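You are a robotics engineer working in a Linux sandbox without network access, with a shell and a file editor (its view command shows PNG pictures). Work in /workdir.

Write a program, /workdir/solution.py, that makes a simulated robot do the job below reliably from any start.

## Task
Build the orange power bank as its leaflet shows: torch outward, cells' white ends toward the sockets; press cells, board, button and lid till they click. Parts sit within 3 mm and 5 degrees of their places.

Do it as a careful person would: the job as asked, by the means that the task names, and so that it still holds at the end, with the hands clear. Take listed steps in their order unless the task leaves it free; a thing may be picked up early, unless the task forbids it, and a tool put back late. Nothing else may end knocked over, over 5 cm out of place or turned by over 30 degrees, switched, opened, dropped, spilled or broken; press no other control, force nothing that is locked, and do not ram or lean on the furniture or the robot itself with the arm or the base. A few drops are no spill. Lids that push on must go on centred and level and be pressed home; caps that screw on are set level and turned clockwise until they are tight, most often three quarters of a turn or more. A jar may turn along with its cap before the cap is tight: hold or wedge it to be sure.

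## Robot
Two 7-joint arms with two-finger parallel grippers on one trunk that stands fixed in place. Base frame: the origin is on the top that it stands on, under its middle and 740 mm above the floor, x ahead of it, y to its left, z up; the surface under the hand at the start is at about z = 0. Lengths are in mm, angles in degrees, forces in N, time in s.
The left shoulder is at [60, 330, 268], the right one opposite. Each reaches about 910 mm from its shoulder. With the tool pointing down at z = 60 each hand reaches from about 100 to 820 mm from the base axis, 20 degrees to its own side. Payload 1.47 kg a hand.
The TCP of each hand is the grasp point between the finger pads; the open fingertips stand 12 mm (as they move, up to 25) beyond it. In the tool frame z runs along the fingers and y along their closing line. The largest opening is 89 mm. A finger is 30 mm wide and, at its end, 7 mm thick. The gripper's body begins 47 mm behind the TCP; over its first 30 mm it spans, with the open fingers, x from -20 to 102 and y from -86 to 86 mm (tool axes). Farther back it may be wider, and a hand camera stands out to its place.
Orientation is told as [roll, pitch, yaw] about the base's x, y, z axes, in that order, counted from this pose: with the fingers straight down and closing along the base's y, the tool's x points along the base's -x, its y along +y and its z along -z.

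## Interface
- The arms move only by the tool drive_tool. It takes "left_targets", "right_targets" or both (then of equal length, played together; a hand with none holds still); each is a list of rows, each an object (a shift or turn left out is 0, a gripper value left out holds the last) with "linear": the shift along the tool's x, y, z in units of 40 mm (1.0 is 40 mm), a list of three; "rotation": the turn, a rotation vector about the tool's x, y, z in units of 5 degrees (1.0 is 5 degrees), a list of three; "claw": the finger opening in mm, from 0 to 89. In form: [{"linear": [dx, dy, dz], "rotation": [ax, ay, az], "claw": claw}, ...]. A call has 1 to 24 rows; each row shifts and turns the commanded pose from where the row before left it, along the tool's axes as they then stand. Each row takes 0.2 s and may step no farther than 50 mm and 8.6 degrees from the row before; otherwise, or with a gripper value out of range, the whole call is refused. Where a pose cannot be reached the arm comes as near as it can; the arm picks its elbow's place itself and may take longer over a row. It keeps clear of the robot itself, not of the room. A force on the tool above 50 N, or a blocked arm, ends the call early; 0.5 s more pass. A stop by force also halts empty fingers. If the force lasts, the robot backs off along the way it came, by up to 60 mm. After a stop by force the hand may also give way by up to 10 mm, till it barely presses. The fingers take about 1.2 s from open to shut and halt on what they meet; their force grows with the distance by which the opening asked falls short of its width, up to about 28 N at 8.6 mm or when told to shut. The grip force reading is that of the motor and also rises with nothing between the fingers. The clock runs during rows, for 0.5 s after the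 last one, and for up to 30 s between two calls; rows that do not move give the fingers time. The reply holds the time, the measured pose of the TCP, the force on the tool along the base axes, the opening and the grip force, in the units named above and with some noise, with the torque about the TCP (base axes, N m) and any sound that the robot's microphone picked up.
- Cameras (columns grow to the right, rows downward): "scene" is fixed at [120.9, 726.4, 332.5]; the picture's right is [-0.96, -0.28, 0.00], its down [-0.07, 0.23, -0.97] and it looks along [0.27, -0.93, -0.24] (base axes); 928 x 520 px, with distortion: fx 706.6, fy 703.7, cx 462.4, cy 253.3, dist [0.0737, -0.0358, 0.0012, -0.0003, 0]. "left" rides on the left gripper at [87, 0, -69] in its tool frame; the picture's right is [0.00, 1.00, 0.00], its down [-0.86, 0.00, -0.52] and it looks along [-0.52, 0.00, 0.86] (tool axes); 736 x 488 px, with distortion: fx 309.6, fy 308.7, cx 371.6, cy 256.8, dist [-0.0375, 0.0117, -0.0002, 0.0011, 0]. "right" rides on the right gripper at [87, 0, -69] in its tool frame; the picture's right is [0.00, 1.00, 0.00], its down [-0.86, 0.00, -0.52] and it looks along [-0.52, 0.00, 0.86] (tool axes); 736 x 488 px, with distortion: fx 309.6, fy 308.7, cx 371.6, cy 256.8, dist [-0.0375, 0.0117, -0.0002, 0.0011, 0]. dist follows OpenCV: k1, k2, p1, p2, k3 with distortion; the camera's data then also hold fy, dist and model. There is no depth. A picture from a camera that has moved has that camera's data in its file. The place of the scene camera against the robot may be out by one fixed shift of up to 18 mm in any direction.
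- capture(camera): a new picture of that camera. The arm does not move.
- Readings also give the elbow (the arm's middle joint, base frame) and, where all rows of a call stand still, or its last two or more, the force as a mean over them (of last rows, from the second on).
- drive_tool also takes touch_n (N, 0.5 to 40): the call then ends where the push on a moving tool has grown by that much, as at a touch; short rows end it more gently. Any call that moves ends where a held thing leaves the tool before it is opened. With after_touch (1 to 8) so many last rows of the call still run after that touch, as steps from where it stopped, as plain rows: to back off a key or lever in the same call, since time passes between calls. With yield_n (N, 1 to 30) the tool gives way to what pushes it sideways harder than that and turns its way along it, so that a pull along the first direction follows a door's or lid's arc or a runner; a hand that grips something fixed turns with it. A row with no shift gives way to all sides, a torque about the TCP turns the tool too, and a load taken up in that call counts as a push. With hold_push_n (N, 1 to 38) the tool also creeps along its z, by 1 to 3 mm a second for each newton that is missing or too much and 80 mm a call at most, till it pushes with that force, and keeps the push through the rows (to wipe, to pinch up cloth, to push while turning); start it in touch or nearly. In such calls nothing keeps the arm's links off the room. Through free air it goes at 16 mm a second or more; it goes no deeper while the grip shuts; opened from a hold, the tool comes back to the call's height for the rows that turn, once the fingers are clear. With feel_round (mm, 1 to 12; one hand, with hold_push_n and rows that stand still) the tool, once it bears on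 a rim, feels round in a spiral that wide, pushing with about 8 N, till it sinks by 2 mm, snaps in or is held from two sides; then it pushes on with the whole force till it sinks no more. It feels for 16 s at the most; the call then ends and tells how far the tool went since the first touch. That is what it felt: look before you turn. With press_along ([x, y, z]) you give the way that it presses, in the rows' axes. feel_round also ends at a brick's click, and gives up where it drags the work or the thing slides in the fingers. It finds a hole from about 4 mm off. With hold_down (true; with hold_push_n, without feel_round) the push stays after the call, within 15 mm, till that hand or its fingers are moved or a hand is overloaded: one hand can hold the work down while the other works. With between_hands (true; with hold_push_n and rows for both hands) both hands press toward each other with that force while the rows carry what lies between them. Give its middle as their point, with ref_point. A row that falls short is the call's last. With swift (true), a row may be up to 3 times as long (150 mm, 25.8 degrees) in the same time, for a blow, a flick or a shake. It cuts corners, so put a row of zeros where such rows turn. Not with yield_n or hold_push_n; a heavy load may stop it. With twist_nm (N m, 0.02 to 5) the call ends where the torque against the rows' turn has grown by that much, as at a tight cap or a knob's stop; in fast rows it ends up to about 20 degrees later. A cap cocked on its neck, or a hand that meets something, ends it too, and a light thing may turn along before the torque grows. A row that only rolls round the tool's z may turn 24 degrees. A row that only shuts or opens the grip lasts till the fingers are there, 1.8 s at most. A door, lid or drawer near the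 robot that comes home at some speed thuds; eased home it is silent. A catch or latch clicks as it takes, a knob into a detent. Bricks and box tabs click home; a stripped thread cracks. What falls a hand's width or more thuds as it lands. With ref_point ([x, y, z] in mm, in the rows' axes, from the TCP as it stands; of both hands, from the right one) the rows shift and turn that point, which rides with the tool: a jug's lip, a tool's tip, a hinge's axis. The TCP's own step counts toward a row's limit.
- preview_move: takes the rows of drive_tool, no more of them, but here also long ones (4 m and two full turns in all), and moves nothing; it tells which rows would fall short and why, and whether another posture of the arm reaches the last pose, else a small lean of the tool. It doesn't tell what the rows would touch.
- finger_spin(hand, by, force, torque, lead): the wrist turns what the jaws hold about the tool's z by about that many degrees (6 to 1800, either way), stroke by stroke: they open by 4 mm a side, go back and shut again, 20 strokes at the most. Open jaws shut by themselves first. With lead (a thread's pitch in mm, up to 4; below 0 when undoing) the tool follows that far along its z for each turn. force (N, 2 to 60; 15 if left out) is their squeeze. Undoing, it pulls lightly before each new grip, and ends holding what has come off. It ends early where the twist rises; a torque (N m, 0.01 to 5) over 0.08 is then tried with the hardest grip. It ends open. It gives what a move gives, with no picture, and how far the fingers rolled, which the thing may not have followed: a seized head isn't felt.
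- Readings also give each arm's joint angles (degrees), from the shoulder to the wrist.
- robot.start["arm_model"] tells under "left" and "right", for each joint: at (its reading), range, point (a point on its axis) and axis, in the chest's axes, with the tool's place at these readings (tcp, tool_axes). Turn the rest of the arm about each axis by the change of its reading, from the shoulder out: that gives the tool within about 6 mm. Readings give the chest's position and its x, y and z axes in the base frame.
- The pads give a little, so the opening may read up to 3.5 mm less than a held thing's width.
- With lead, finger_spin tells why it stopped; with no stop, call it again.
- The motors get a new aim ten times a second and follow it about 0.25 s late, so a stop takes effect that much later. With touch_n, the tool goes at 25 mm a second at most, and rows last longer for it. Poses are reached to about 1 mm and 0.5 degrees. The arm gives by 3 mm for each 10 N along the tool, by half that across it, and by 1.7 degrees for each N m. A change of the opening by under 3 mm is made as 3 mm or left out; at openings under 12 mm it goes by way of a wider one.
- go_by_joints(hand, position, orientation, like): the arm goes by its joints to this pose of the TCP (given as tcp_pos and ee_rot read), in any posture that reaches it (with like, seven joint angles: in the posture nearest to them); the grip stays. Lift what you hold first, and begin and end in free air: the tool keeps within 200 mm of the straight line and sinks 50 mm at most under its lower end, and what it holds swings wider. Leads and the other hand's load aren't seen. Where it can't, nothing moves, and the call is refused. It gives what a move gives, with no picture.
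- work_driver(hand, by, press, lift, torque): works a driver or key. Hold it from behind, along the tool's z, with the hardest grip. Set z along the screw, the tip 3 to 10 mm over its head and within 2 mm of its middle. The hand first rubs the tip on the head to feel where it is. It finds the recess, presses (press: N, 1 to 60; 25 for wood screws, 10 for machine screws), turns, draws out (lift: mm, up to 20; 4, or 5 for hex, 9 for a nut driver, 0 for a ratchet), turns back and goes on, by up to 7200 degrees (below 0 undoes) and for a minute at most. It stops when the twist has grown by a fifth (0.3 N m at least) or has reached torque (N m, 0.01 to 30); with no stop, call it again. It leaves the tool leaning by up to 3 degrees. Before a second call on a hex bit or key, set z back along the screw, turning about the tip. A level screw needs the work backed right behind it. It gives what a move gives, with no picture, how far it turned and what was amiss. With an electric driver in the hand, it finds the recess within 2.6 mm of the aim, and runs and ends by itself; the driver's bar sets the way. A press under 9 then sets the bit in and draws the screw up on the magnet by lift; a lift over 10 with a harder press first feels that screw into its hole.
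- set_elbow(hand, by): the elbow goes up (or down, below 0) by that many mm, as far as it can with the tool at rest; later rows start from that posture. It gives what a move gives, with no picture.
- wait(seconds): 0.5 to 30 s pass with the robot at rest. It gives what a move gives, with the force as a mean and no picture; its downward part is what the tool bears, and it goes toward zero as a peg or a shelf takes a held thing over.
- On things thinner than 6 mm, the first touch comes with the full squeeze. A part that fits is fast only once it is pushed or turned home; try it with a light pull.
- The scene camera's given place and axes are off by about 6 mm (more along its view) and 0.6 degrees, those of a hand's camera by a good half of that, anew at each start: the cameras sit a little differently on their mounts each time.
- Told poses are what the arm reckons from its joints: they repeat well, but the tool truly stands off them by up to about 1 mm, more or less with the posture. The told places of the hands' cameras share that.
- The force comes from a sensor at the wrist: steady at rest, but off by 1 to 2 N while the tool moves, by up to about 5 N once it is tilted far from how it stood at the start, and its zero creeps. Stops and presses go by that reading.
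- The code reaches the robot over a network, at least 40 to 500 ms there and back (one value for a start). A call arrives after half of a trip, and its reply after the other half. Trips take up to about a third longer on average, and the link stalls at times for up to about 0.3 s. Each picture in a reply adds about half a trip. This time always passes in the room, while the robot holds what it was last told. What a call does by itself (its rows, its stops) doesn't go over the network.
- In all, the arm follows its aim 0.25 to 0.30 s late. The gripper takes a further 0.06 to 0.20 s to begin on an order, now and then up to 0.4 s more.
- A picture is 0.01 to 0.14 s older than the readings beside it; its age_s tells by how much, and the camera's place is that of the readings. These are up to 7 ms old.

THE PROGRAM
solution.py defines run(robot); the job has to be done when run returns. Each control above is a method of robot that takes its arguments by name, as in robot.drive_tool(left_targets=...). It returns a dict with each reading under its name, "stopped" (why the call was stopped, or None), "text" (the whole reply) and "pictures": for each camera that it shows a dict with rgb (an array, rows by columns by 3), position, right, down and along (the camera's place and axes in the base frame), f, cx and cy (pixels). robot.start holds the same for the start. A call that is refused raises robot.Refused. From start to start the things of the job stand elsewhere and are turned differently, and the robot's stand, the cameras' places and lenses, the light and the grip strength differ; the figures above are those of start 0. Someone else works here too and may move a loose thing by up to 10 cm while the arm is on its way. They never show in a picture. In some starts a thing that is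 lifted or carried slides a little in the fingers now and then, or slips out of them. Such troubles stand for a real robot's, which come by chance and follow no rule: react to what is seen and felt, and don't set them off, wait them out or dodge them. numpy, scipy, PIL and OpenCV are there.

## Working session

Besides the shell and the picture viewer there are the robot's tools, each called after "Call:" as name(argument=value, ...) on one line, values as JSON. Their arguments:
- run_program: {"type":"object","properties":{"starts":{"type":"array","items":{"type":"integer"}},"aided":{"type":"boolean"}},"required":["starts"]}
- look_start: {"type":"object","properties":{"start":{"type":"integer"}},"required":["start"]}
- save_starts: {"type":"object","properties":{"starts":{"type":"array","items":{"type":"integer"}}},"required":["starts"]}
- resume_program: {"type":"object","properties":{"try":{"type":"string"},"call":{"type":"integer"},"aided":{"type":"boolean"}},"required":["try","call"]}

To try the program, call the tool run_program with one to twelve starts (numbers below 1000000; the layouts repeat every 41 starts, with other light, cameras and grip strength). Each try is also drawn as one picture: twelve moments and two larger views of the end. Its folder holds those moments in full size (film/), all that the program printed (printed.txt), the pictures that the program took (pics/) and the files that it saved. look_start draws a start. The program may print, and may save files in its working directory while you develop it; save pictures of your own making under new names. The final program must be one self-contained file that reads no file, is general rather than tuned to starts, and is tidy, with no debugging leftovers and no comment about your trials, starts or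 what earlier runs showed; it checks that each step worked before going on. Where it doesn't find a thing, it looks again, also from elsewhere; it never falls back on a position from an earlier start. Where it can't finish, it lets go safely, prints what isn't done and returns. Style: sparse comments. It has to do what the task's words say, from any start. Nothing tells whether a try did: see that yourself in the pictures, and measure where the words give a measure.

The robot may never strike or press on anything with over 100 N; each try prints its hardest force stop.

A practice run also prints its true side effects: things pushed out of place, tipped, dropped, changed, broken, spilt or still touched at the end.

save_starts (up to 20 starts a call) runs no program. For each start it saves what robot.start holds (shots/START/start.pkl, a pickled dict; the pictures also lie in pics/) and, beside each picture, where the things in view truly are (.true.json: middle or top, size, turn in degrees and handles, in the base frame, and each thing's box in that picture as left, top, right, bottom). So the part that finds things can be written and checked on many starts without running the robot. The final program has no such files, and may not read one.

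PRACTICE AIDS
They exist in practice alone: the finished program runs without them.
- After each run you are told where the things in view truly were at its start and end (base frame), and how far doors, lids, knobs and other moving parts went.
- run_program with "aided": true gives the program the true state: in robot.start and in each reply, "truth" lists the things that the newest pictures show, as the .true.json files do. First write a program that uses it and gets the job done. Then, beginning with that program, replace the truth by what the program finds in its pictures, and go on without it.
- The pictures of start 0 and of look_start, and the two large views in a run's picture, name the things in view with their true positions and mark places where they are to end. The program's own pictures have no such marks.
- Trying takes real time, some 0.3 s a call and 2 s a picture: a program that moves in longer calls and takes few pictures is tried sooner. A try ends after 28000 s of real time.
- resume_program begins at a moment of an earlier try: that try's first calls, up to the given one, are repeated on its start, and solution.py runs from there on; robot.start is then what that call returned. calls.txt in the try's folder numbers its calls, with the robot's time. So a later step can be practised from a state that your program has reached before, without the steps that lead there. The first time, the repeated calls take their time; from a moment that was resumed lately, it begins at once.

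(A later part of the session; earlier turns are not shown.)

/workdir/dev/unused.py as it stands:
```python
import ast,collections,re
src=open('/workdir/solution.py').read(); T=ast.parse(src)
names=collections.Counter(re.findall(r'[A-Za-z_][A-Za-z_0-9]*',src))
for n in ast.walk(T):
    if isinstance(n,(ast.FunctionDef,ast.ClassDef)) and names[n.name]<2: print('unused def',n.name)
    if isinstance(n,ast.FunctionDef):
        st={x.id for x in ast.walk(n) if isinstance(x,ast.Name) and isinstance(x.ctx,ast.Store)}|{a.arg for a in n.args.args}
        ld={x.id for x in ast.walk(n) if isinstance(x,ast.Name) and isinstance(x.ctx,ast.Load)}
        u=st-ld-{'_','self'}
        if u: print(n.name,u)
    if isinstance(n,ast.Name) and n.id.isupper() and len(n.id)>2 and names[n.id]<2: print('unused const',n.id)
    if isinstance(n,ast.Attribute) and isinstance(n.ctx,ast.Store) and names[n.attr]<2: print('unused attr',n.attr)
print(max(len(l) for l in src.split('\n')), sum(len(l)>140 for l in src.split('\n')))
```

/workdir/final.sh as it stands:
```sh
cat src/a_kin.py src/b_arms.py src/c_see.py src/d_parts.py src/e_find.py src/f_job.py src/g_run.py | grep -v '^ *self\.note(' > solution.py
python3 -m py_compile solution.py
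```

```bash
cd /workdir && sh final.sh && python3 dev/unused.py; wc solution.py; rm -rf src_082; cp -r src src_082
```

```text
unused def run
150 12
  2221  15264 118274 solution.py
```

Call:
run_program(starts=[275,249,255,259,265,269])

```text
start 275: the program ran to its end; ended at 1206 s after 756 calls; force stops 0; side effects: none; picture: runs/082_start275/film.png
truly, at the start (base frame, mm): orange bank shell middle [263.0, -376.0, 6.0], turned -93.0 degrees; white torch plate middle [67.0, -430.0, 15.0], turned -81.0 degrees; blue contact plate middle [74.0, -467.0, 15.0], turned -81.0 degrees; black socket plate middle [80.0, -505.0, 15.0], turned -81.0 degrees; grey foam pad middle [363.0, -544.0, 15.0], turned -92.0 degrees; grey foam pad middle [425.0, -547.0, 15.0], turned -92.0 degrees; green battery cell middle [171.0, -316.0, 9.0], turned 106.0 degrees; green battery cell middle [398.0, -113.0, 9.0], turned 77.0 degrees; green battery cell middle [166.0, -443.0, 9.0], turned -6.0 degrees; green battery cell middle [389.0, -206.0, 9.0], turned 26.0 degrees; red power board middle [248.0, -529.0, 17.0], turned -85.0 degrees; yellow push button middle [357.0, -659.0, 7.0], turned -92.0 degrees; orange bank lid middle [388.0, -396.0, 7.0], turned -86.0 degrees; grey plate rest middle [74.0, -467.0, 5.0], turned -81.0 degrees; power board rest middle [248.0, -529.0, 7.0], turned -85.0 degrees; leaflet middle [569.0, 200.0, 133.0], turned -90.0 degrees
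truly, at the end (base frame, mm): orange bank shell middle [264.0, -378.0, 6.0], turned -92.0 degrees; red power board middle [261.0, -449.0, 14.0], turned -92.0 degrees; yellow push button middle [261.0, -440.0, 21.0], turned 119.0 degrees; orange bank lid middle [264.0, -378.0, 20.0], turned -92.0 degrees; red scrap tray middle [330.0, 355.0, 10.0], turned -90.0 degrees; leaflet middle [569.0, 200.0, 133.0], turned -90.0 degrees; port board rest middle [215.0, 335.0, 7.0], turned -90.0 degrees
The power bank is built.

start 249: the program ran to its end; ended at 937 s after 588 calls; force stops 0; side effects: none; picture: runs/082_start249/film.png
truly, at the start (base frame, mm): orange bank shell middle [236.0, -368.0, 6.0], turned 42.0 degrees; white torch plate middle [219.0, -506.0, 15.0], turned -103.0 degrees; blue contact plate middle [210.0, -543.0, 15.0], turned -103.0 degrees; black socket plate middle [202.0, -580.0, 15.0], turned -103.0 degrees; grey foam pad middle [364.0, -555.0, 15.0], turned -90.0 degrees; grey foam pad middle [426.0, -555.0, 15.0], turned -90.0 degrees; green battery cell middle [125.0, -145.0, 9.0], turned -57.0 degrees; green battery cell middle [81.0, -501.0, 9.0], turned 65.0 degrees; green battery cell middle [277.0, -89.0, 9.0], turned 140.0 degrees; green battery cell middle [434.0, -458.0, 9.0], turned -94.0 degrees; red power board middle [295.0, -539.0, 17.0], turned -93.0 degrees; yellow push button middle [214.0, -647.0, 7.0], turned -47.0 degrees; orange bank lid middle [372.0, -382.0, 7.0], turned -89.0 degrees; leaflet middle [569.0, 200.0, 133.0], turned -90.0 degrees; grey plate rest middle [210.0, -543.0, 5.0], turned -103.0 degrees; purple back cover middle [275.0, 200.0, 35.0], turned -90.0 degrees
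truly, at the end (base frame, mm): orange bank shell middle [236.0, -365.0, 6.0], turned 43.0 degrees; black socket plate middle [302.0, -303.0, 14.0], turned 43.0 degrees; yellow push button middle [282.0, -322.0, 21.0], turned -52.0 degrees; orange bank lid middle [236.0, -365.0, 20.0], turned 43.0 degrees; leaflet middle [569.0, 200.0, 133.0], turned -90.0 degrees; purple back cover middle [275.0, 200.0, 35.0], turned -90.0 degrees
The power bank is built.

start 255: the program ran to its end; ended at 895 s after 587 calls; force stops 0; side effects: none; picture: runs/082_start255/film.png
truly, at the start (base frame, mm): orange bank shell middle [143.0, -123.0, 6.0], turned 152.0 degrees; white torch plate middle [174.0, -253.0, 15.0], turned -96.0 degrees; blue contact plate middle [170.0, -291.0, 15.0], turned -96.0 degrees; black socket plate middle [166.0, -329.0, 15.0], turned -96.0 degrees; grey foam pad middle [367.0, -303.0, 15.0], turned -86.0 degrees; grey foam pad middle [428.0, -298.0, 15.0], turned -86.0 degrees; green battery cell middle [218.0, 59.0, 13.0], turned -75.0 degrees; green battery cell middle [383.0, 82.0, 9.0], turned 22.0 degrees; green battery cell middle [289.0, 148.0, 9.0], turned -151.0 degrees; green battery cell middle [120.0, 114.0, 9.0], turned 7.0 degrees; red power board middle [259.0, -244.0, 17.0], turned -74.0 degrees; yellow push button middle [284.0, -67.0, 7.0], turned 21.0 degrees; orange bank lid middle [389.0, -119.0, 7.0], turned -94.0 degrees; leaflet middle [568.0, -130.0, 133.0], turned -91.0 degrees; white cell rest middle [258.0, 29.0, 3.0], turned -86.0 degrees; foam pad rest middle [398.0, -301.0, 7.0], turned -86.0 degrees
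truly, at the end (base frame, mm): orange bank shell middle [218.0, -100.0, 6.0], turned 152.0 degrees; black socket plate middle [138.0, -57.0, 14.0], turned 152.0 degrees; red power board middle [155.0, -66.0, 14.0], turned 153.0 degrees; yellow push button middle [162.0, -70.0, 21.0], turned 15.0 degrees; orange bank lid middle [218.0, -100.0, 20.0], turned 152.0 degrees; leaflet middle [569.0, 450.0, 133.0], turned -90.0 degrees
The power bank is built.

start 259: the program ran to its end; ended at 943 s after 570 calls; force stops 0; side effects: none; picture: runs/082_start259/film.png
truly, at the start (base frame, mm): orange bank shell middle [309.0, -130.0, 6.0], turned -84.0 degrees; white torch plate middle [256.0, -257.0, 15.0], turned -89.0 degrees; blue contact plate middle [256.0, -295.0, 15.0], turned -89.0 degrees; black socket plate middle [257.0, -333.0, 15.0], turned -89.0 degrees; grey foam pad middle [413.0, -298.0, 15.0], turned -88.0 degrees; grey foam pad middle [475.0, -295.0, 15.0], turned -88.0 degrees; green battery cell middle [169.0, -139.0, 9.0], turned -113.0 degrees; green battery cell middle [165.0, -217.0, 9.0], turned -26.0 degrees; green battery cell middle [99.0, 48.0, 9.0], turned 109.0 degrees; green battery cell middle [470.0, -32.0, 9.0], turned -89.0 degrees; red power board middle [331.0, -306.0, 17.0], turned -86.0 degrees; yellow push button middle [303.0, -379.0, 7.0], turned -65.0 degrees; orange bank lid middle [402.0, -137.0, 7.0], turned -96.0 degrees; leaflet middle [619.0, -111.0, 133.0], turned -89.0 degrees; power board rest middle [331.0, -305.0, 7.0], turned -86.0 degrees; grey plate rest middle [256.0, -295.0, 5.0], turned -89.0 degrees
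truly, at the end (base frame, mm): orange bank shell middle [309.0, -133.0, 6.0], turned -84.0 degrees; white torch plate middle [300.0, -43.0, 14.0], turned -84.0 degrees; blue contact plate middle [307.0, -116.0, 14.0], turned -84.0 degrees; black socket plate middle [319.0, -223.0, 14.0], turned -84.0 degrees; grey foam pad middle [304.0, -79.0, 23.0], turned -84.0 degrees; grey foam pad middle [311.0, -153.0, 23.0], turned -84.0 degrees; green battery cell middle [292.0, -81.0, 12.0], turned -84.0 degrees; green battery cell middle [300.0, -153.0, 12.0], turned -84.0 degrees; green battery cell middle [322.0, -150.0, 12.0], turned -84.0 degrees; green battery cell middle [315.0, -78.0, 12.0], turned -84.0 degrees; red power board middle [317.0, -203.0, 14.0], turned -84.0 degrees; yellow push button middle [316.0, -195.0, 21.0], turned -167.0 degrees; orange bank lid middle [309.0, -133.0, 20.0], turned -84.0 degrees; purple back cover middle [325.0, 450.0, 35.0], turned -90.0 degrees; leaflet middle [619.0, 450.0, 133.0], turned -90.0 degrees; clamped phone middle [329.0, 450.0, 19.0], turned -90.0 degrees
The power bank is built.

start 265: the program ran to its end; ended at 858 s after 618 calls; force stops 0; side effects: none; picture: runs/082_start265/film.png
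truly, at the start (base frame, mm): orange bank shell middle [130.0, -109.0, 6.0], turned 95.0 degrees; white torch plate middle [263.0, -256.0, 15.0], turned -102.0 degrees; blue contact plate middle [255.0, -293.0, 15.0], turned -102.0 degrees; black socket plate middle [247.0, -330.0, 15.0], turned -102.0 degrees; grey foam pad middle [413.0, -331.0, 15.0], turned -85.0 degrees; grey foam pad middle [475.0, -326.0, 15.0], turned -85.0 degrees; green battery cell middle [355.0, 120.0, 9.0], turned -8.0 degrees; green battery cell middle [267.0, -66.0, 9.0], turned 39.0 degrees; green battery cell middle [252.0, 69.0, 13.0], turned -153.0 degrees; green battery cell middle [454.0, 83.0, 9.0], turned -121.0 degrees; red power board middle [352.0, -147.0, 17.0], turned -107.0 degrees; yellow push button middle [364.0, -54.0, 7.0], turned 130.0 degrees; orange bank lid middle [472.0, -130.0, 7.0], turned -96.0 degrees; leaflet middle [619.0, -130.0, 133.0], turned -90.0 degrees; foam pad rest middle [444.0, -328.0, 7.0], turned -85.0 degrees; power board rest middle [352.0, -146.0, 7.0], turned -107.0 degrees
truly, at the end (base frame, mm): orange bank shell middle [169.0, -110.0, 6.0], turned 93.0 degrees; yellow push button middle [165.0, -47.0, 21.0], turned 87.0 degrees; orange bank lid middle [169.0, -110.0, 20.0], turned 93.0 degrees; purple back cover middle [325.0, 450.0, 35.0], turned -90.0 degrees; leaflet middle [619.0, 450.0, 133.0], turned -90.0 degrees; clamped phone middle [329.0, 450.0, 19.0], turned -90.0 degrees; red scrap tray middle [380.0, 605.0, 10.0], turned -90.0 degrees
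The power bank is built.

start 269: the program ran to its end; ended at 984 s after 605 calls; force stops 0; side effects: none; picture: runs/082_start269/film.png
truly, at the start (base frame, mm): orange bank shell middle [60.0, -164.0, 6.0], turned 110.0 degrees; white torch plate middle [272.0, -307.0, 15.0], turned -110.0 degrees; blue contact plate middle [259.0, -343.0, 15.0], turned -110.0 degrees; black socket plate middle [247.0, -379.0, 15.0], turned -110.0 degrees; grey foam pad middle [415.0, -373.0, 15.0], turned -88.0 degrees; grey foam pad middle [477.0, -371.0, 15.0], turned -88.0 degrees; green battery cell middle [279.0, -153.0, 9.0], turned -83.0 degrees; green battery cell middle [488.0, -148.0, 9.0], turned 86.0 degrees; green battery cell middle [430.0, 8.0, 9.0], turned 171.0 degrees; green battery cell middle [366.0, -206.0, 9.0], turned -18.0 degrees; red power board middle [364.0, -276.0, 17.0], turned -70.0 degrees; orange bank lid middle [472.0, -497.0, 7.0], turned 0.0 degrees; foam pad rest middle [446.0, -372.0, 7.0], turned -88.0 degrees; leaflet middle [619.0, -230.0, 133.0], turned -90.0 degrees; white cell rest middle [305.0, -55.0, 3.0], turned -90.0 degrees; power board rest middle [364.0, -276.0, 7.0], turned -70.0 degrees
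truly, at the end (base frame, mm): orange bank shell middle [161.0, -141.0, 6.0], turned 93.0 degrees; black socket plate middle [156.0, -50.0, 14.0], turned 93.0 degrees; red power board middle [157.0, -69.0, 14.0], turned 94.0 degrees; yellow push button middle [158.0, -78.0, 21.0], turned -106.0 degrees; orange bank lid middle [161.0, -141.0, 20.0], turned 93.0 degrees; red scrap tray middle [380.0, 505.0, 10.0], turned -90.0 degrees; purple back cover middle [325.0, 350.0, 35.0], turned -90.0 degrees; leaflet middle [619.0, 350.0, 133.0], turned -90.0 degrees; port board rest middle [265.0, 485.0, 7.0], turned -90.0 degrees; clamped phone middle [329.0, 350.0, 19.0], turned -90.0 degrees
The power bank is built.
```

```bash
cd /workdir && cat dev/last.py && python3 dev/last.py 082_start275 082_start249 082_start255 082_start259 082_start265 082_start269; ls runs | tail -8; cmp solution.py runs/082_start275/solution.py && echo same
```

```text
import sys,glob,cv2,numpy as np
rows=[]
for run in sys.argv[1:]:
    fs=[f for f in sorted(glob.glob('/workdir/runs/%s/pics/*.png'%run),key=lambda f:int(f.split('/')[-1].split('_')[0])) if 'scene' not in f]
    ims=[]
    for f in (fs[-8],fs[-5],fs[-4],fs[-1]):
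        im=cv2.resize(cv2.imread(f),(390,259),interpolation=cv2.INTER_AREA); cv2.putText(im,run[4:]+' '+f.split('/')[-1][:-4],(3,13),0,.45,(0,255,255)); ims.append(im)
    rows.append(np.hstack(ims))
cv2.imwrite('/tmp/a.png',np.vstack(rows))
081_start239
081_start251
082_start249
082_start255
082_start259
082_start265
082_start269
082_start275
same
```

View /tmp/a.png

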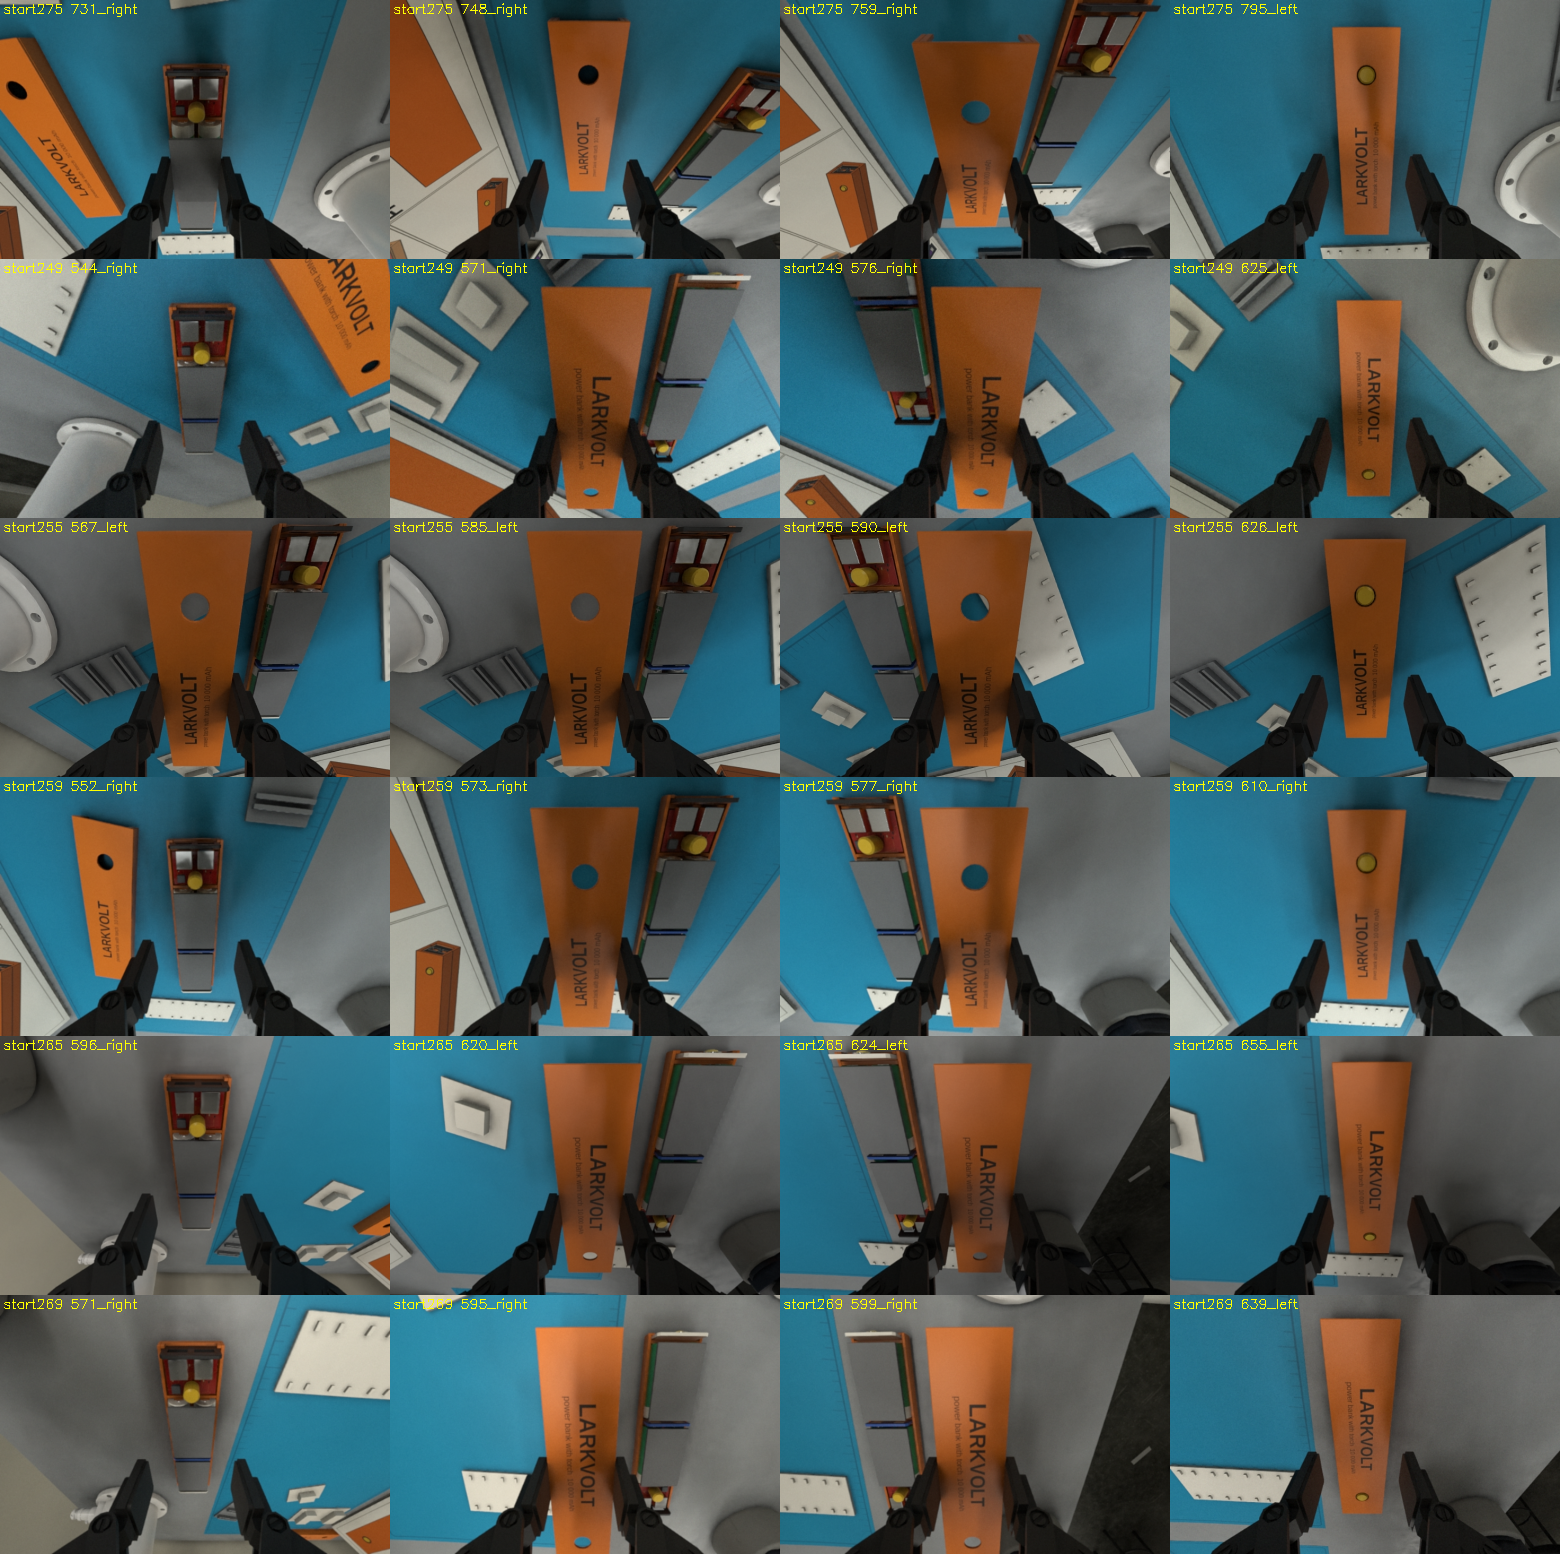

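```bash
cd /workdir && head -5 runs/082_start275/calls.txt | cut -c1-250; for r in runs/082_*; do echo $r $(grep -c -i thud $r/calls.txt) $(grep -i -c "left the tool\|slipped\|leaves the" $r/calls.txt); done; cut -c1-400 runs/082_start275/calls.txt | sed -E 's/[-0-9.]+//g' | sort | uniq -c | sort -rn | head -20 | cut -c1-200; ls runs/082_start275
```

```text
1 1.2 s wait
2 1.6 s capture
3 3.1 s wait
4 3.5 s capture
5 8.3 s go_by_joints
runs/082_start249 0 0
runs/082_start255 0 0
runs/082_start259 0 0
runs/082_start265 0 0
runs/082_start269 0 0
runs/082_start275 0 0
    283   s drive_tool
    157   s go_by_joints
     89   s wait
     89   s capture
     36   s preview_move
calls.txt
film
film.png
pics
printed.txt
solution.py
```

Call:
run_program(starts=[246,247,248,250,252,253,254,256,257,258])

```text
start 246: the program ran to its end; ended at 740 s after 563 calls; force stops 0; side effects: none; picture: runs/083_start246/film.png
truly, at the start (base frame, mm): orange bank shell middle [265.0, -91.0, 6.0], turned -22.0 degrees; white torch plate middle [197.0, -272.0, 15.0], turned -84.0 degrees; blue contact plate middle [201.0, -310.0, 15.0], turned -84.0 degrees; black socket plate middle [204.0, -348.0, 15.0], turned -84.0 degrees; grey foam pad middle [414.0, -305.0, 15.0], turned -90.0 degrees; grey foam pad middle [476.0, -305.0, 15.0], turned -90.0 degrees; green battery cell middle [274.0, 172.0, 9.0], turned -159.0 degrees; green battery cell middle [124.0, -39.0, 9.0], turned 173.0 degrees; green battery cell middle [203.0, -30.0, 9.0], turned -18.0 degrees; green battery cell middle [360.0, 73.0, 9.0], turned -111.0 degrees; red power board middle [299.0, -207.0, 17.0], turned -82.0 degrees; yellow push button middle [342.0, -269.0, 7.0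], turned -123.0 degrees; orange bank lid middle [449.0, -81.0, 7.0], turned -71.0 degrees; leaflet middle [615.0, -147.0, 133.0], turned -91.0 degrees; foam pad rest middle [445.0, -305.0, 7.0], turned -90.0 degrees; power board rest middle [299.0, -206.0, 7.0], turned -82.0 degrees
truly, at the end (base frame, mm): orange bank shell middle [267.0, -89.0, 6.0], turned -21.0 degrees; white torch plate middle [183.0, -56.0, 14.0], turned -21.0 degrees; blue contact plate middle [252.0, -83.0, 14.0], turned -21.0 degrees; black socket plate middle [352.0, -121.0, 14.0], turned -21.0 degrees; grey foam pad middle [217.0, -69.0, 23.0], turned 159.0 degrees; green battery cell middle [221.0, -59.0, 12.0], turned -21.0 degrees; green battery cell middle [281.0, -106.0, 12.0], turned -21.0 degrees; green battery cell middle [289.0, -85.0, 12.0], turned -21.0 degrees; green battery cell middle [214.0, -80.0, 12.0], turned -21.0 degrees; red power board middle [334.0, -114.0, 14.0], turned -20.0 degrees; yellow push button middle [326.0, -111.0, 21.0], turned -104.0 degrees; orange bank lid middle [267.0, -89.0, 20.0], turned -21.0 degrees; purple back cover middle [325.0, 450.0, 35.0], turned -90.0 degrees; leaflet middle [619.0, 450.0, 133.0], turned -90.0 degrees; clamped phone middle [329.0, 450.0, 19.0], turned -90.0 degrees
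The power bank is built.

start 247: the program ran to its end; ended at 778 s after 561 calls; force stops 0; side effects: none; picture: runs/083_start247/film.png
truly, at the start (base frame, mm): orange bank shell middle [266.0, -167.0, 6.0], turned -5.0 degrees; white torch plate middle [227.0, -338.0, 15.0], turned -99.0 degrees; blue contact plate middle [221.0, -375.0, 15.0], turned -99.0 degrees; black socket plate middle [216.0, -413.0, 15.0], turned -99.0 degrees; grey foam pad middle [418.0, -359.0, 15.0], turned -87.0 degrees; grey foam pad middle [480.0, -357.0, 15.0], turned -87.0 degrees; green battery cell middle [277.0, -263.0, 9.0], turned 17.0 degrees; green battery cell middle [475.0, -51.0, 9.0], turned 105.0 degrees; green battery cell middle [164.0, 18.0, 9.0], turned -40.0 degrees; green battery cell middle [260.0, 78.0, 9.0], turned 175.0 degrees; red power board middle [321.0, -345.0, 17.0], turned -76.0 degrees; yellow push button middle [450.0, -472.0, 7.0], turned 137.0 degrees; orange bank lid middle [408.0, -182.0, 7.0], turned -89.0 degrees; power board rest middle [321.0, -344.0, 7.0], turned -76.0 degrees; grey plate rest middle [221.0, -375.0, 5.0], turned -99.0 degrees; foam pad rest middle [449.0, -358.0, 7.0], turned -87.0 degrees
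truly, at the end (base frame, mm): orange bank shell middle [269.0, -167.0, 6.0], turned -5.0 degrees; white torch plate middle [179.0, -159.0, 14.0], turned -5.0 degrees; blue contact plate middle [252.0, -166.0, 14.0], turned -5.0 degrees; black socket plate middle [359.0, -174.0, 14.0], turned -5.0 degrees; grey foam pad middle [214.0, -162.0, 23.0], turned -5.0 degrees; green battery cell middle [217.0, -151.0, 12.0], turned -5.0 degrees; green battery cell middle [287.0, -180.0, 12.0], turned -5.0 degrees; green battery cell middle [215.0, -174.0, 12.0], turned -5.0 degrees; green battery cell middle [289.0, -158.0, 12.0], turned -5.0 degrees; red power board middle [340.0, -173.0, 14.0], turned -4.0 degrees; yellow push button middle [332.0, -172.0, 21.0], turned 94.0 degrees; orange bank lid middle [269.0, -167.0, 20.0], turned -5.0 degrees; leaflet middle [619.0, 400.0, 133.0], turned -90.0 degrees
The power bank is built.

start 248: the program ran to its end; ended at 742 s after 565 calls; force stops 0; side effects: none; picture: runs/083_start248/film.png
truly, at the start (base frame, mm): orange bank shell middle [125.0, -162.0, 6.0], turned -100.0 degrees; white torch plate middle [257.0, -269.0, 15.0], turned -96.0 degrees; blue contact plate middle [253.0, -307.0, 15.0], turned -96.0 degrees; black socket plate middle [249.0, -345.0, 15.0], turned -96.0 degrees; grey foam pad middle [359.0, -370.0, 15.0], turned -95.0 degrees; grey foam pad middle [421.0, -376.0, 15.0], turned -95.0 degrees; green battery cell middle [419.0, -67.0, 9.0], turned 85.0 degrees; green battery cell middle [155.0, 92.0, 9.0], turned -54.0 degrees; green battery cell middle [248.0, -189.0, 9.0], turned 109.0 degrees; green battery cell middle [308.0, -117.0, 9.0], turned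 -85.0 degrees; red power board middle [435.0, -191.0, 17.0], turned -71.0 degrees; yellow push button middle [371.0, -277.0, 7.0], turned -64.0 degrees; orange bank lid middle [453.0, 148.0, 7.0], turned 15.0 degrees; grey plate rest middle [253.0, -307.0, 5.0], turned -96.0 degrees; foam pad rest middle [390.0, -373.0, 7.0], turned -95.0 degrees; leaflet middle [619.0, -130.0, 133.0], turned -90.0 degrees
truly, at the end (base frame, mm): orange bank shell middle [164.0, -164.0, 6.0], turned -85.0 degrees; white torch plate middle [157.0, -74.0, 14.0], turned -85.0 degrees; red power board middle [171.0, -235.0, 14.0], turned -84.0 degrees; yellow push button middle [170.0, -227.0, 21.0], turned -5.0 degrees; orange bank lid middle [164.0, -164.0, 20.0], turned -85.0 degrees; purple back cover middle [325.0, 450.0, 35.0], turned -90.0 degrees; leaflet middle [619.0, 450.0, 133.0], turned -90.0 degrees; clamped phone middle [329.0, 450.0, 19.0], turned -90.0 degrees; red scrap tray middle [380.0, 605.0, 10.0], turned -90.0 degrees
The power bank is built.

start 250: the program ran to its end; ended at 879 s after 540 calls; force stops 0; side effects: none; picture: runs/083_start250/film.png
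truly, at the start (base frame, mm): orange bank shell middle [328.0, -119.0, 6.0], turned -89.0 degrees; white torch plate middle [192.0, -199.0, 15.0], turned -87.0 degrees; blue contact plate middle [194.0, -237.0, 15.0], turned -87.0 degrees; black socket plate middle [196.0, -275.0, 15.0], turned -87.0 degrees; grey foam pad middle [408.0, -188.0, 15.0], turned -86.0 degrees; grey foam pad middle [470.0, -184.0, 15.0], turned -86.0 degrees; green battery cell middle [334.0, 22.0, 13.0], turned 128.0 degrees; green battery cell middle [153.0, -58.0, 9.0], turned -143.0 degrees; green battery cell middle [245.0, -129.0, 9.0], turned 59.0 degrees; green battery cell middle [169.0, 106.0, 9.0], turned -1.0 degrees; red power board middle [292.0, -308.0, 17.0], turned -63.0 degrees; yellow push button middle [130.0, -222.0, 7.0], turned 35.0 degrees; orange bank lid middle [455.0, 23.0, 7.0], turned -93.0 degrees; white cell rest middle [333.0, 43.0, 3.0], turned -87.0 degrees; leaflet middle [619.0, -130.0, 133.0], turned -90.0 degrees; foam pad rest middle [439.0, -186.0, 7.0], turned -86.0 degrees
truly, at the end (base frame, mm): orange bank shell middle [331.0, -119.0, 6.0], turned -89.0 degrees; red power board middle [332.0, -190.0, 14.0], turned -88.0 degrees; yellow push button middle [332.0, -182.0, 21.0], turned -70.0 degrees; orange bank lid middle [331.0, -119.0, 20.0], turned -89.0 degrees; purple back cover middle [325.0, 450.0, 35.0], turned -90.0 degrees; leaflet middle [619.0, 450.0, 133.0], turned -90.0 degrees; clamped phone middle [329.0, 450.0, 19.0], turned -90.0 degrees
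The power bank is built.

start 252: the program ran to its end; ended at 2132 s after 1231 calls; force stops 0; side effects: none; picture: runs/083_start252/film.png
truly, at the start (base frame, mm): orange bank shell middle [203.0, -122.0, 6.0], turned -138.0 degrees; white torch plate middle [252.0, -306.0, 15.0], turned -107.0 degrees; blue contact plate middle [241.0, -343.0, 15.0], turned -107.0 degrees; black socket plate middle [231.0, -379.0, 15.0], turned -107.0 degrees; grey foam pad middle [421.0, -204.0, 15.0], turned -94.0 degrees; grey foam pad middle [483.0, -208.0, 15.0], turned -94.0 degrees; green battery cell middle [335.0, 186.0, 9.0], turned -166.0 degrees; green battery cell middle [296.0, 121.0, 9.0], turned -111.0 degrees; green battery cell middle [370.0, 103.0, 11.0], turned -97.0 degrees; green battery cell middle [142.0, 78.0, 9.0], turned -132.0 degrees; red power board middle [344.0, -237.0, 17.0], turned -97.0 degrees; yellow push button middle [336.0, -367.0, 7.0], turned 28.0 degrees; orange bank lid middle [441.0, 65.0, 7.0], turned -93.0 degrees; power board rest middle [344.0, -236.0, 7.0], turned -97.0 degrees; foam pad rest middle [452.0, -206.0, 7.0], turned -94.0 degrees; white cell rest middle [305.0, 45.0, 3.0], turned -90.0 degrees
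truly, at the end (base frame, mm): orange bank shell middle [203.0, -124.0, 6.0], turned -139.0 degrees; red power board middle [149.0, -171.0, 14.0], turned -139.0 degrees; yellow push button middle [156.0, -166.0, 21.0], turned -21.0 degrees; orange bank lid middle [203.0, -124.0, 20.0], turned -139.0 degrees; purple back cover middle [325.0, 450.0, 35.0], turned -90.0 degrees; leaflet middle [619.0, 450.0, 133.0], turned -90.0 degrees; clamped phone middle [329.0, 450.0, 19.0], turned -90.0 degrees; red scrap tray middle [380.0, 605.0, 10.0], turned -90.0 degrees; port board rest middle [265.0, 585.0, 7.0], turned -90.0 degrees
The power bank is built.

start 253: the program ran to its end; ended at 1045 s after 691 calls; force stops 0; side effects: none; picture: runs/083_start253/film.png
truly, at the start (base frame, mm): orange bank shell middle [177.0, -87.0, 6.0], turned 9.0 degrees; white torch plate middle [200.0, -253.0, 15.0], turned -76.0 degrees; blue contact plate middle [209.0, -290.0, 15.0], turned -76.0 degrees; black socket plate middle [218.0, -327.0, 15.0], turned -76.0 degrees; grey foam pad middle [381.0, -363.0, 15.0], turned -93.0 degrees; grey foam pad middle [443.0, -366.0, 15.0], turned -93.0 degrees; green battery cell middle [203.0, -176.0, 9.0], turned -133.0 degrees; green battery cell middle [316.0, -62.0, 9.0], turned -95.0 degrees; green battery cell middle [161.0, 40.0, 9.0], turned 17.0 degrees; green battery cell middle [338.0, -173.0, 9.0], turned 107.0 degrees; red power board middle [328.0, -259.0, 17.0], turned -93.0 degrees; yellow push button middle [313.0, -331.0, 7.0], turned 133.0 degrees; orange bank lid middle [440.0, -84.0, 7.0], turned 84.0 degrees; leaflet middle [617.0, -100.0, 133.0], turned -91.0 degrees; power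 board rest middle [328.0, -258.0, 7.0], turned -93.0 degrees; foam pad rest middle [412.0, -364.0, 7.0], turned -93.0 degrees
truly, at the end (base frame, mm): orange bank shell middle [184.0, -88.0, 6.0], turned 10.0 degrees; yellow push button middle [246.0, -78.0, 21.0], turned 60.0 degrees; orange bank lid middle [184.0, -88.0, 20.0], turned 10.0 degrees; purple back cover middle [325.0, 450.0, 35.0], turned -90.0 degrees; leaflet middle [619.0, 450.0, 133.0], turned -90.0 degrees; clamped phone middle [329.0, 450.0, 19.0], turned -90.0 degrees; red scrap tray middle [380.0, 605.0, 10.0], turned -90.0 degrees
The power bank is built.

start 254: the program ran to its end; ended at 1189 s after 686 calls; force stops 0; side effects: none; picture: runs/083_start254/film.png
truly, at the start (base frame, mm): orange bank shell middle [285.0, 93.0, 6.0], turned -180.0 degrees; white torch plate middle [183.0, -359.0, 15.0], turned -86.0 degrees; blue contact plate middle [186.0, -397.0, 15.0], turned -86.0 degrees; black socket plate middle [188.0, -435.0, 15.0], turned -86.0 degrees; grey foam pad middle [326.0, -493.0, 15.0], turned -85.0 degrees; grey foam pad middle [388.0, -487.0, 15.0], turned -85.0 degrees; green battery cell middle [253.0, -154.0, 9.0], turned -128.0 degrees; green battery cell middle [289.0, -217.0, 9.0], turned 169.0 degrees; green battery cell middle [453.0, -105.0, 9.0], turned 87.0 degrees; green battery cell middle [372.0, -192.0, 9.0], turned -19.0 degrees; red power board middle [396.0, -380.0, 17.0], turned -89.0 degrees; yellow push button middle [232.0, -224.0, 7.0], turned -120.0 degrees; orange bank lid middle [368.0, -290.0, 7.0], turned 173.0 degrees; foam pad rest middle [357.0, -490.0, 7.0], turned -85.0 degrees; power board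 rest middle [396.0, -379.0, 7.0], turned -89.0 degrees; leaflet middle [616.0, -237.0, 133.0], turned -90.0 degrees
truly, at the end (base frame, mm): orange bank shell middle [281.0, 90.0, 6.0], turned -180.0 degrees; white torch plate middle [372.0, 90.0, 14.0], turned -180.0 degrees; blue contact plate middle [298.0, 90.0, 14.0], turned -180.0 degrees; black socket plate middle [191.0, 89.0, 14.0], turned -180.0 degrees; green battery cell middle [335.0, 79.0, 12.0], turned -180.0 degrees; green battery cell middle [262.0, 101.0, 12.0], turned -180.0 degrees; green battery cell middle [335.0, 101.0, 12.0], turned -180.0 degrees; green battery cell middle [262.0, 78.0, 12.0], turned -180.0 degrees; red power board middle [210.0, 89.0, 14.0], turned -178.0 degrees; yellow push button middle [218.0, 89.0, 21.0], turned -78.0 degrees; orange bank lid middle [281.0, 90.0, 20.0], turned -180.0 degrees; purple back cover middle [325.0, 350.0, 35.0], turned -90.0 degrees; leaflet middle [619.0, 350.0, 133.0], turned -90.0 degrees; clamped phone middle [329.0, 350.0, 19.0], turned -90.0 degrees
The power bank is built.

start 256: the program ran to its end; ended at 1520 s after 642 calls; force stops 0; side effects: none; picture: runs/083_start256/film.png
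truly, at the start (base frame, mm): orange bank shell middle [277.0, -170.0, 6.0], turned 0.0 degrees; white torch plate middle [169.0, -250.0, 15.0], turned -63.0 degrees; blue contact plate middle [186.0, -284.0, 15.0], turned -63.0 degrees; black socket plate middle [203.0, -318.0, 15.0], turned -63.0 degrees; grey foam pad middle [411.0, -304.0, 15.0], turned -93.0 degrees; grey foam pad middle [473.0, -306.0, 15.0], turned -93.0 degrees; green battery cell middle [476.0, -75.0, 9.0], turned 108.0 degrees; green battery cell middle [219.0, 137.0, 9.0], turned 78.0 degrees; green battery cell middle [336.0, 158.0, 9.0], turned 86.0 degrees; green battery cell middle [149.0, 2.0, 9.0], turned 143.0 degrees; red power board middle [299.0, -256.0, 17.0], turned -120.0 degrees; yellow push button middle [370.0, -219.0, 7.0], turned 8.0 degrees; orange bank lid middle [415.0, -120.0, 7.0], turned -90.0 degrees; leaflet middle [619.0, -130.0, 133.0], turned -90.0 degrees; white cell rest middle [305.0, 45.0, 3.0], turned -90.0 degrees; foam pad rest middle [442.0, -305.0, 7.0], turned -93.0 degrees
truly, at the end (base frame, mm): orange bank shell middle [274.0, -167.0, 6.0], turned 3.0 degrees; white torch plate middle [183.0, -171.0, 14.0], turned 3.0 degrees; blue contact plate middle [256.0, -168.0, 14.0], turned 3.0 degrees; black socket plate middle [280.0, -111.0, 11.0], turned 89.0 degrees; grey foam pad middle [411.0, -304.0, 15.0], turned -93.0 degrees; grey foam pad middle [473.0, -306.0, 15.0], turned -93.0 degrees; green battery cell middle [476.0, -75.0, 9.0], turned 108.0 degrees; green battery cell middle [219.0, 137.0, 9.0], turned 78.0 degrees; green battery cell middle [336.0, 158.0, 9.0], turned 86.0 degrees; green battery cell middle [149.0, 2.0,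 9.0], turned 143.0 degrees; red power board middle [299.0, -256.0, 17.0], turned -120.0 degrees; yellow push button middle [370.0, -219.0, 7.0], turned 8.0 degrees; orange bank lid middle [415.0, -120.0, 7.0], turned -90.0 degrees; leaflet middle [619.0, 450.0, 133.0], turned -90.0 degrees
Not finished: the socket plate cannot be brought to its place. Still to do: fit the socket plate, fit the cell, fit the cell, fit the cell, fit the cell, fit the board, fit the button, fit the pad, fit the pad, fit the lid, settle the plates.

start 257: the program ran to its end; ended at 1126 s after 733 calls; force stops 0; side effects: none; picture: runs/083_start257/film.png
truly, at the start (base frame, mm): orange bank shell middle [339.0, -119.0, 6.0], turned -96.0 degrees; white torch plate middle [203.0, -244.0, 15.0], turned -88.0 degrees; blue contact plate middle [204.0, -282.0, 15.0], turned -88.0 degrees; black socket plate middle [205.0, -319.0, 15.0], turned -88.0 degrees; grey foam pad middle [335.0, -360.0, 15.0], turned -98.0 degrees; grey foam pad middle [397.0, -369.0, 15.0], turned -98.0 degrees; green battery cell middle [232.0, -131.0, 9.0], turned -149.0 degrees; green battery cell middle [158.0, 24.0, 11.0], turned -140.0 degrees; green battery cell middle [255.0, -189.0, 9.0], turned 168.0 degrees; green battery cell middle [467.0, 86.0, 9.0], turned 86.0 degrees; red power board middle [350.0, -273.0, 17.0], turned -78.0 degrees; orange bank lid middle [443.0, -162.0, 7.0], turned -97.0 degrees; foam pad rest middle [366.0, -365.0, 7.0], turned -98.0 degrees; leaflet middle [625.0, -142.0, 133.0], turned -90.0 degrees; power board rest middle [350.0, -272.0, 7.0], turned -78.0 degrees; grey plate rest middle [204.0, -282.0, 5.0], turned -88.0 degrees
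truly, at the end (base frame, mm): orange bank shell middle [333.0, -121.0, 6.0], turned -97.0 degrees; white torch plate middle [345.0, -32.0, 14.0], turned -97.0 degrees; blue contact plate middle [336.0, -104.0, 14.0], turned -97.0 degrees; black socket plate middle [322.0, -211.0, 14.0], turned -97.0 degrees; grey foam pad middle [340.0, -67.0, 23.0], turned 83.0 degrees; green battery cell middle [351.0, -70.0, 12.0], turned -97.0 degrees; green battery cell middle [342.0, -142.0, 12.0], turned -97.0 degrees; green battery cell middle [329.0, -67.0, 12.0], turned -98.0 degrees; green battery cell middle [320.0, -139.0, 12.0], turned -97.0 degrees; red power board middle [324.0, -192.0, 14.0], turned -96.0 degrees; yellow push button middle [325.0, -184.0, 21.0], turned -148.0 degrees; orange bank lid middle [333.0, -121.0, 20.0], turned -97.0 degrees; purple back cover middle [325.0, 450.0, 35.0], turned -90.0 degrees; leaflet middle [619.0, 450.0, 133.0], turned -90.0 degrees; clamped phone middle [329.0, 450.0, 19.0], turned -90.0 degrees; red scrap tray middle [380.0, 605.0, 10.0], turned -90.0 degrees
The power bank is built.

start 258: the program ran to its end; ended at 734 s after 520 calls; force stops 0; side effects: none; picture: runs/083_start258/film.png
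truly, at the start (base frame, mm): orange bank shell middle [254.0, -65.0, 6.0], turned 2.0 degrees; white torch plate middle [237.0, -203.0, 15.0], turned -97.0 degrees; blue contact plate middle [233.0, -241.0, 15.0], turned -97.0 degrees; black socket plate middle [228.0, -278.0, 15.0], turned -97.0 degrees; grey foam pad middle [283.0, -380.0, 15.0], turned -76.0 degrees; grey foam pad middle [344.0, -365.0, 15.0], turned -76.0 degrees; green battery cell middle [356.0, 30.0, 9.0], turned 159.0 degrees; green battery cell middle [320.0, -155.0, 9.0], turned 46.0 degrees; green battery cell middle [61.0, 100.0, 9.0], turned -124.0 degrees; green battery cell middle [476.0, -101.0, 9.0], turned 113.0 degrees; red power board middle [344.0, -251.0, 17.0], turned -85.0 degrees; yellow push button middle [453.0, -265.0, 7.0], turned -56.0 degrees; orange bank lid middle [407.0, -104.0, 7.0], turned -92.0 degrees; power board rest middle [344.0, -250.0, 7.0], turned -85.0 degrees; leaflet middle [610.0, -120.0, 133.0], turned -90.0 degrees; foam pad rest middle [314.0, -372.0, 7.0], turned -76.0 degrees
truly, at the end (base frame, mm): orange bank shell middle [259.0, -61.0, 6.0], turned 3.0 degrees; red power board middle [330.0, -58.0, 14.0], turned 4.0 degrees; yellow push button middle [322.0, -58.0, 21.0], turned -166.0 degrees; orange bank lid middle [259.0, -61.0, 20.0], turned 3.0 degrees; purple back cover middle [325.0, 450.0, 35.0], turned -90.0 degrees; leaflet middle [619.0, 450.0, 133.0], turned -90.0 degrees; clamped phone middle [329.0, 450.0, 19.0], turned -90.0 degrees; red scrap tray middle [380.0, 605.0, 10.0], turned -90.0 degrees
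The power bank is built.
```

```bash
cd /workdir; cat dev/sheet.py; ls runs/083_start256/pics | wc -l; ls runs/083_start256/pics | grep png | tr '\n' ' '
```

```text
import sys,glob,cv2,numpy as np
run,a,b=sys.argv[1],int(sys.argv[2]),int(sys.argv[3]); sc=float(sys.argv[4]) if len(sys.argv)>4 else .35
fs=[f for f in sorted(glob.glob('/workdir/runs/%s/pics/*.png'%run),key=lambda f:int(f.split('/')[-1].split('_')[0])) if a<=int(f.split('/')[-1].split('_')[0])<=b and 'scene' not in f]
ims=[]
for f in fs:
    im=cv2.resize(cv2.imread(f),None,fx=sc,fy=sc,interpolation=cv2.INTER_AREA); cv2.putText(im,f.split('/')[-1][:-4],(3,13),0,.45,(0,255,255)); ims.append(im)
n=1560//ims[0].shape[1]; ims+=[0*ims[0]]*(-len(ims)%n)
cv2.imwrite('/tmp/a.png',np.vstack([np.hstack(ims[i:i+n]) for i in range(0,len(ims),n)]))
294
000_left.png 000_right.png 000_scene.png 002_left.png 004_right.png 012_left.png 015_left.png 019_left.png 022_left.png 027_left.png 032_left.png 042_left.png 046_left.png 050_left.png 060_left.png 063_left.png 067_left.png 072_left.png 077_left.png 085_left.png 090_left.png 093_left.png 104_left.png 108_left.png 115_left.png 122_left.png 130_left.png 134_left.png 138_left.png 149_left.png 152_left.png 161_left.png 169_left.png 175_left.png 179_left.png 183_left.png 196_left.png 200_left.png 204_left.png 208_left.png 212_left.png 216_left.png 220_left.png 223_left.png 228_left.png 232_left.png 236_left.png 240_left.png 243_left.png 247_left.png 252_left.png 256_left.png 260_left.png 263_left.png 267_left.png 272_left.png 276_left.png 280_left.png 283_left.png 287_left.png 291_left.png 295_left.png 299_left.png 302_left.png 306_left.png 309_left.png 313_left.png 317_left.png 320_left.png 324_left.png 327_left.png 331_left.png 335_left.png 338_left.png 342_left.png 345_left.png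 349_left.png 353_left.png 356_left.png 360_left.png 364_left.png 368_left.png 372_left.png 375_left.png 379_left.png 383_left.png 387_left.png 391_left.png 394_left.png 398_left.png 401_left.png 405_left.png 409_left.png 412_left.png 416_left.png 420_left.png 424_left.png 428_left.png 431_left.png 435_left.png 438_left.png 442_left.png 446_left.png 449_left.png 453_left.png 456_left.png 460_left.png 464_left.png 467_left.png 471_left.png 475_left.png 482_left.png 486_left.png 489_left.png 509_right.png 512_right.png 515_right.png 518_right.png 527_right.png 531_right.png 534_right.png 561_right.png 565_right.png 568_right.png 579_right.png 582_right.png 589_right.png 596_right.png 602_right.png 605_right.png 613_right.png 622_right.png 640_right.png 644_right.png 647_right.png 650_right.png 654_right.png 657_right.png 661_right.png 665_right.png 668_right.png 672_right.png 675_right.png 679_right.png 682_right.png 685_right.png 689_right.png 
```

View /workdir/runs/083_start256/film.png

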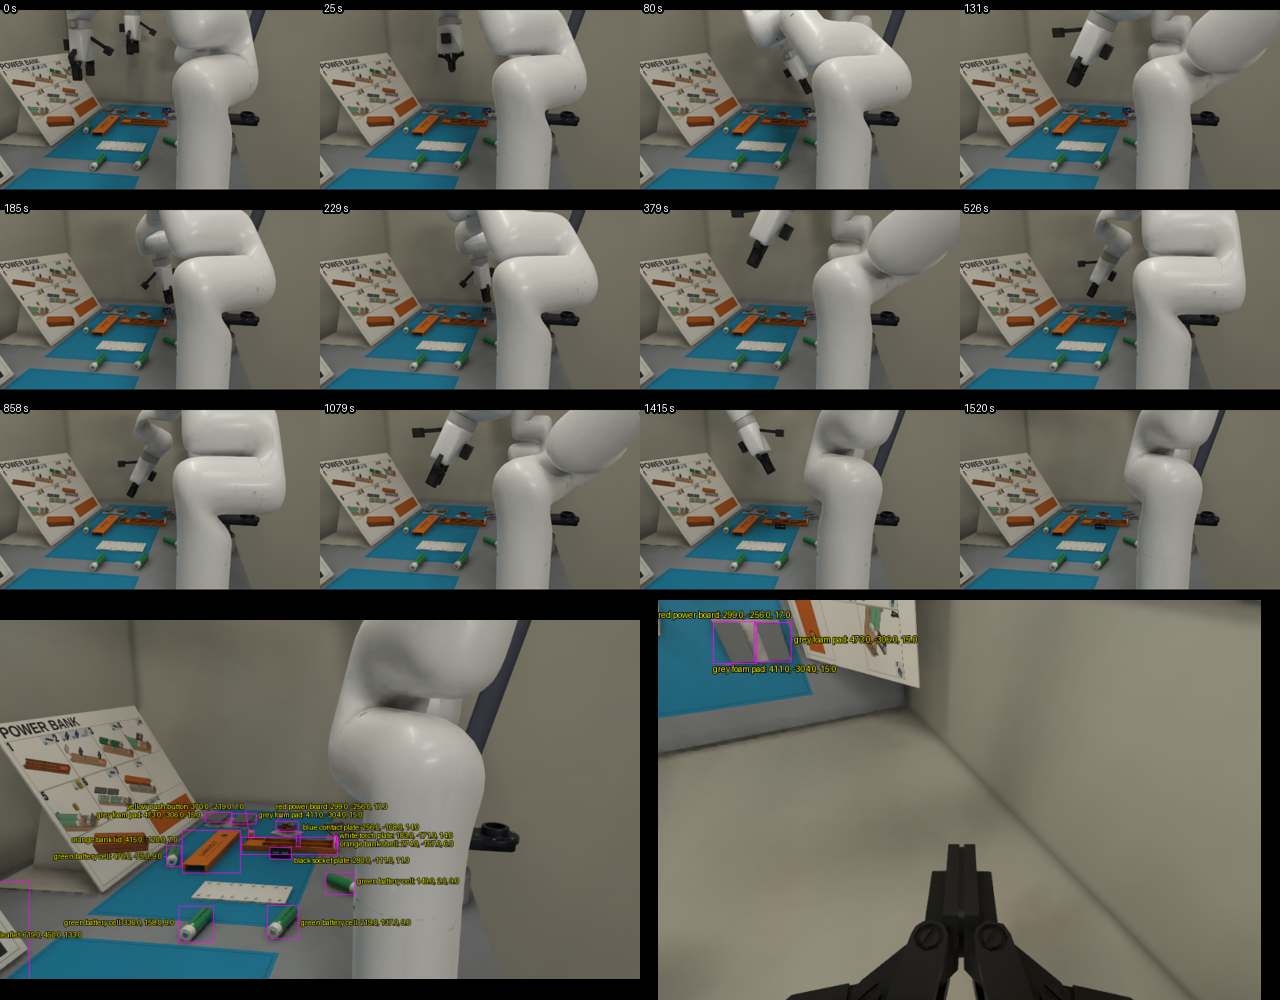

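```bash
cd /workdir && python3 dev/sheet.py 083_start256 125 260 0.4 && cp /tmp/a.png /tmp/b.png && python3 dev/sheet.py 083_start256 470 690 0.35
```

```text
(no output)
```

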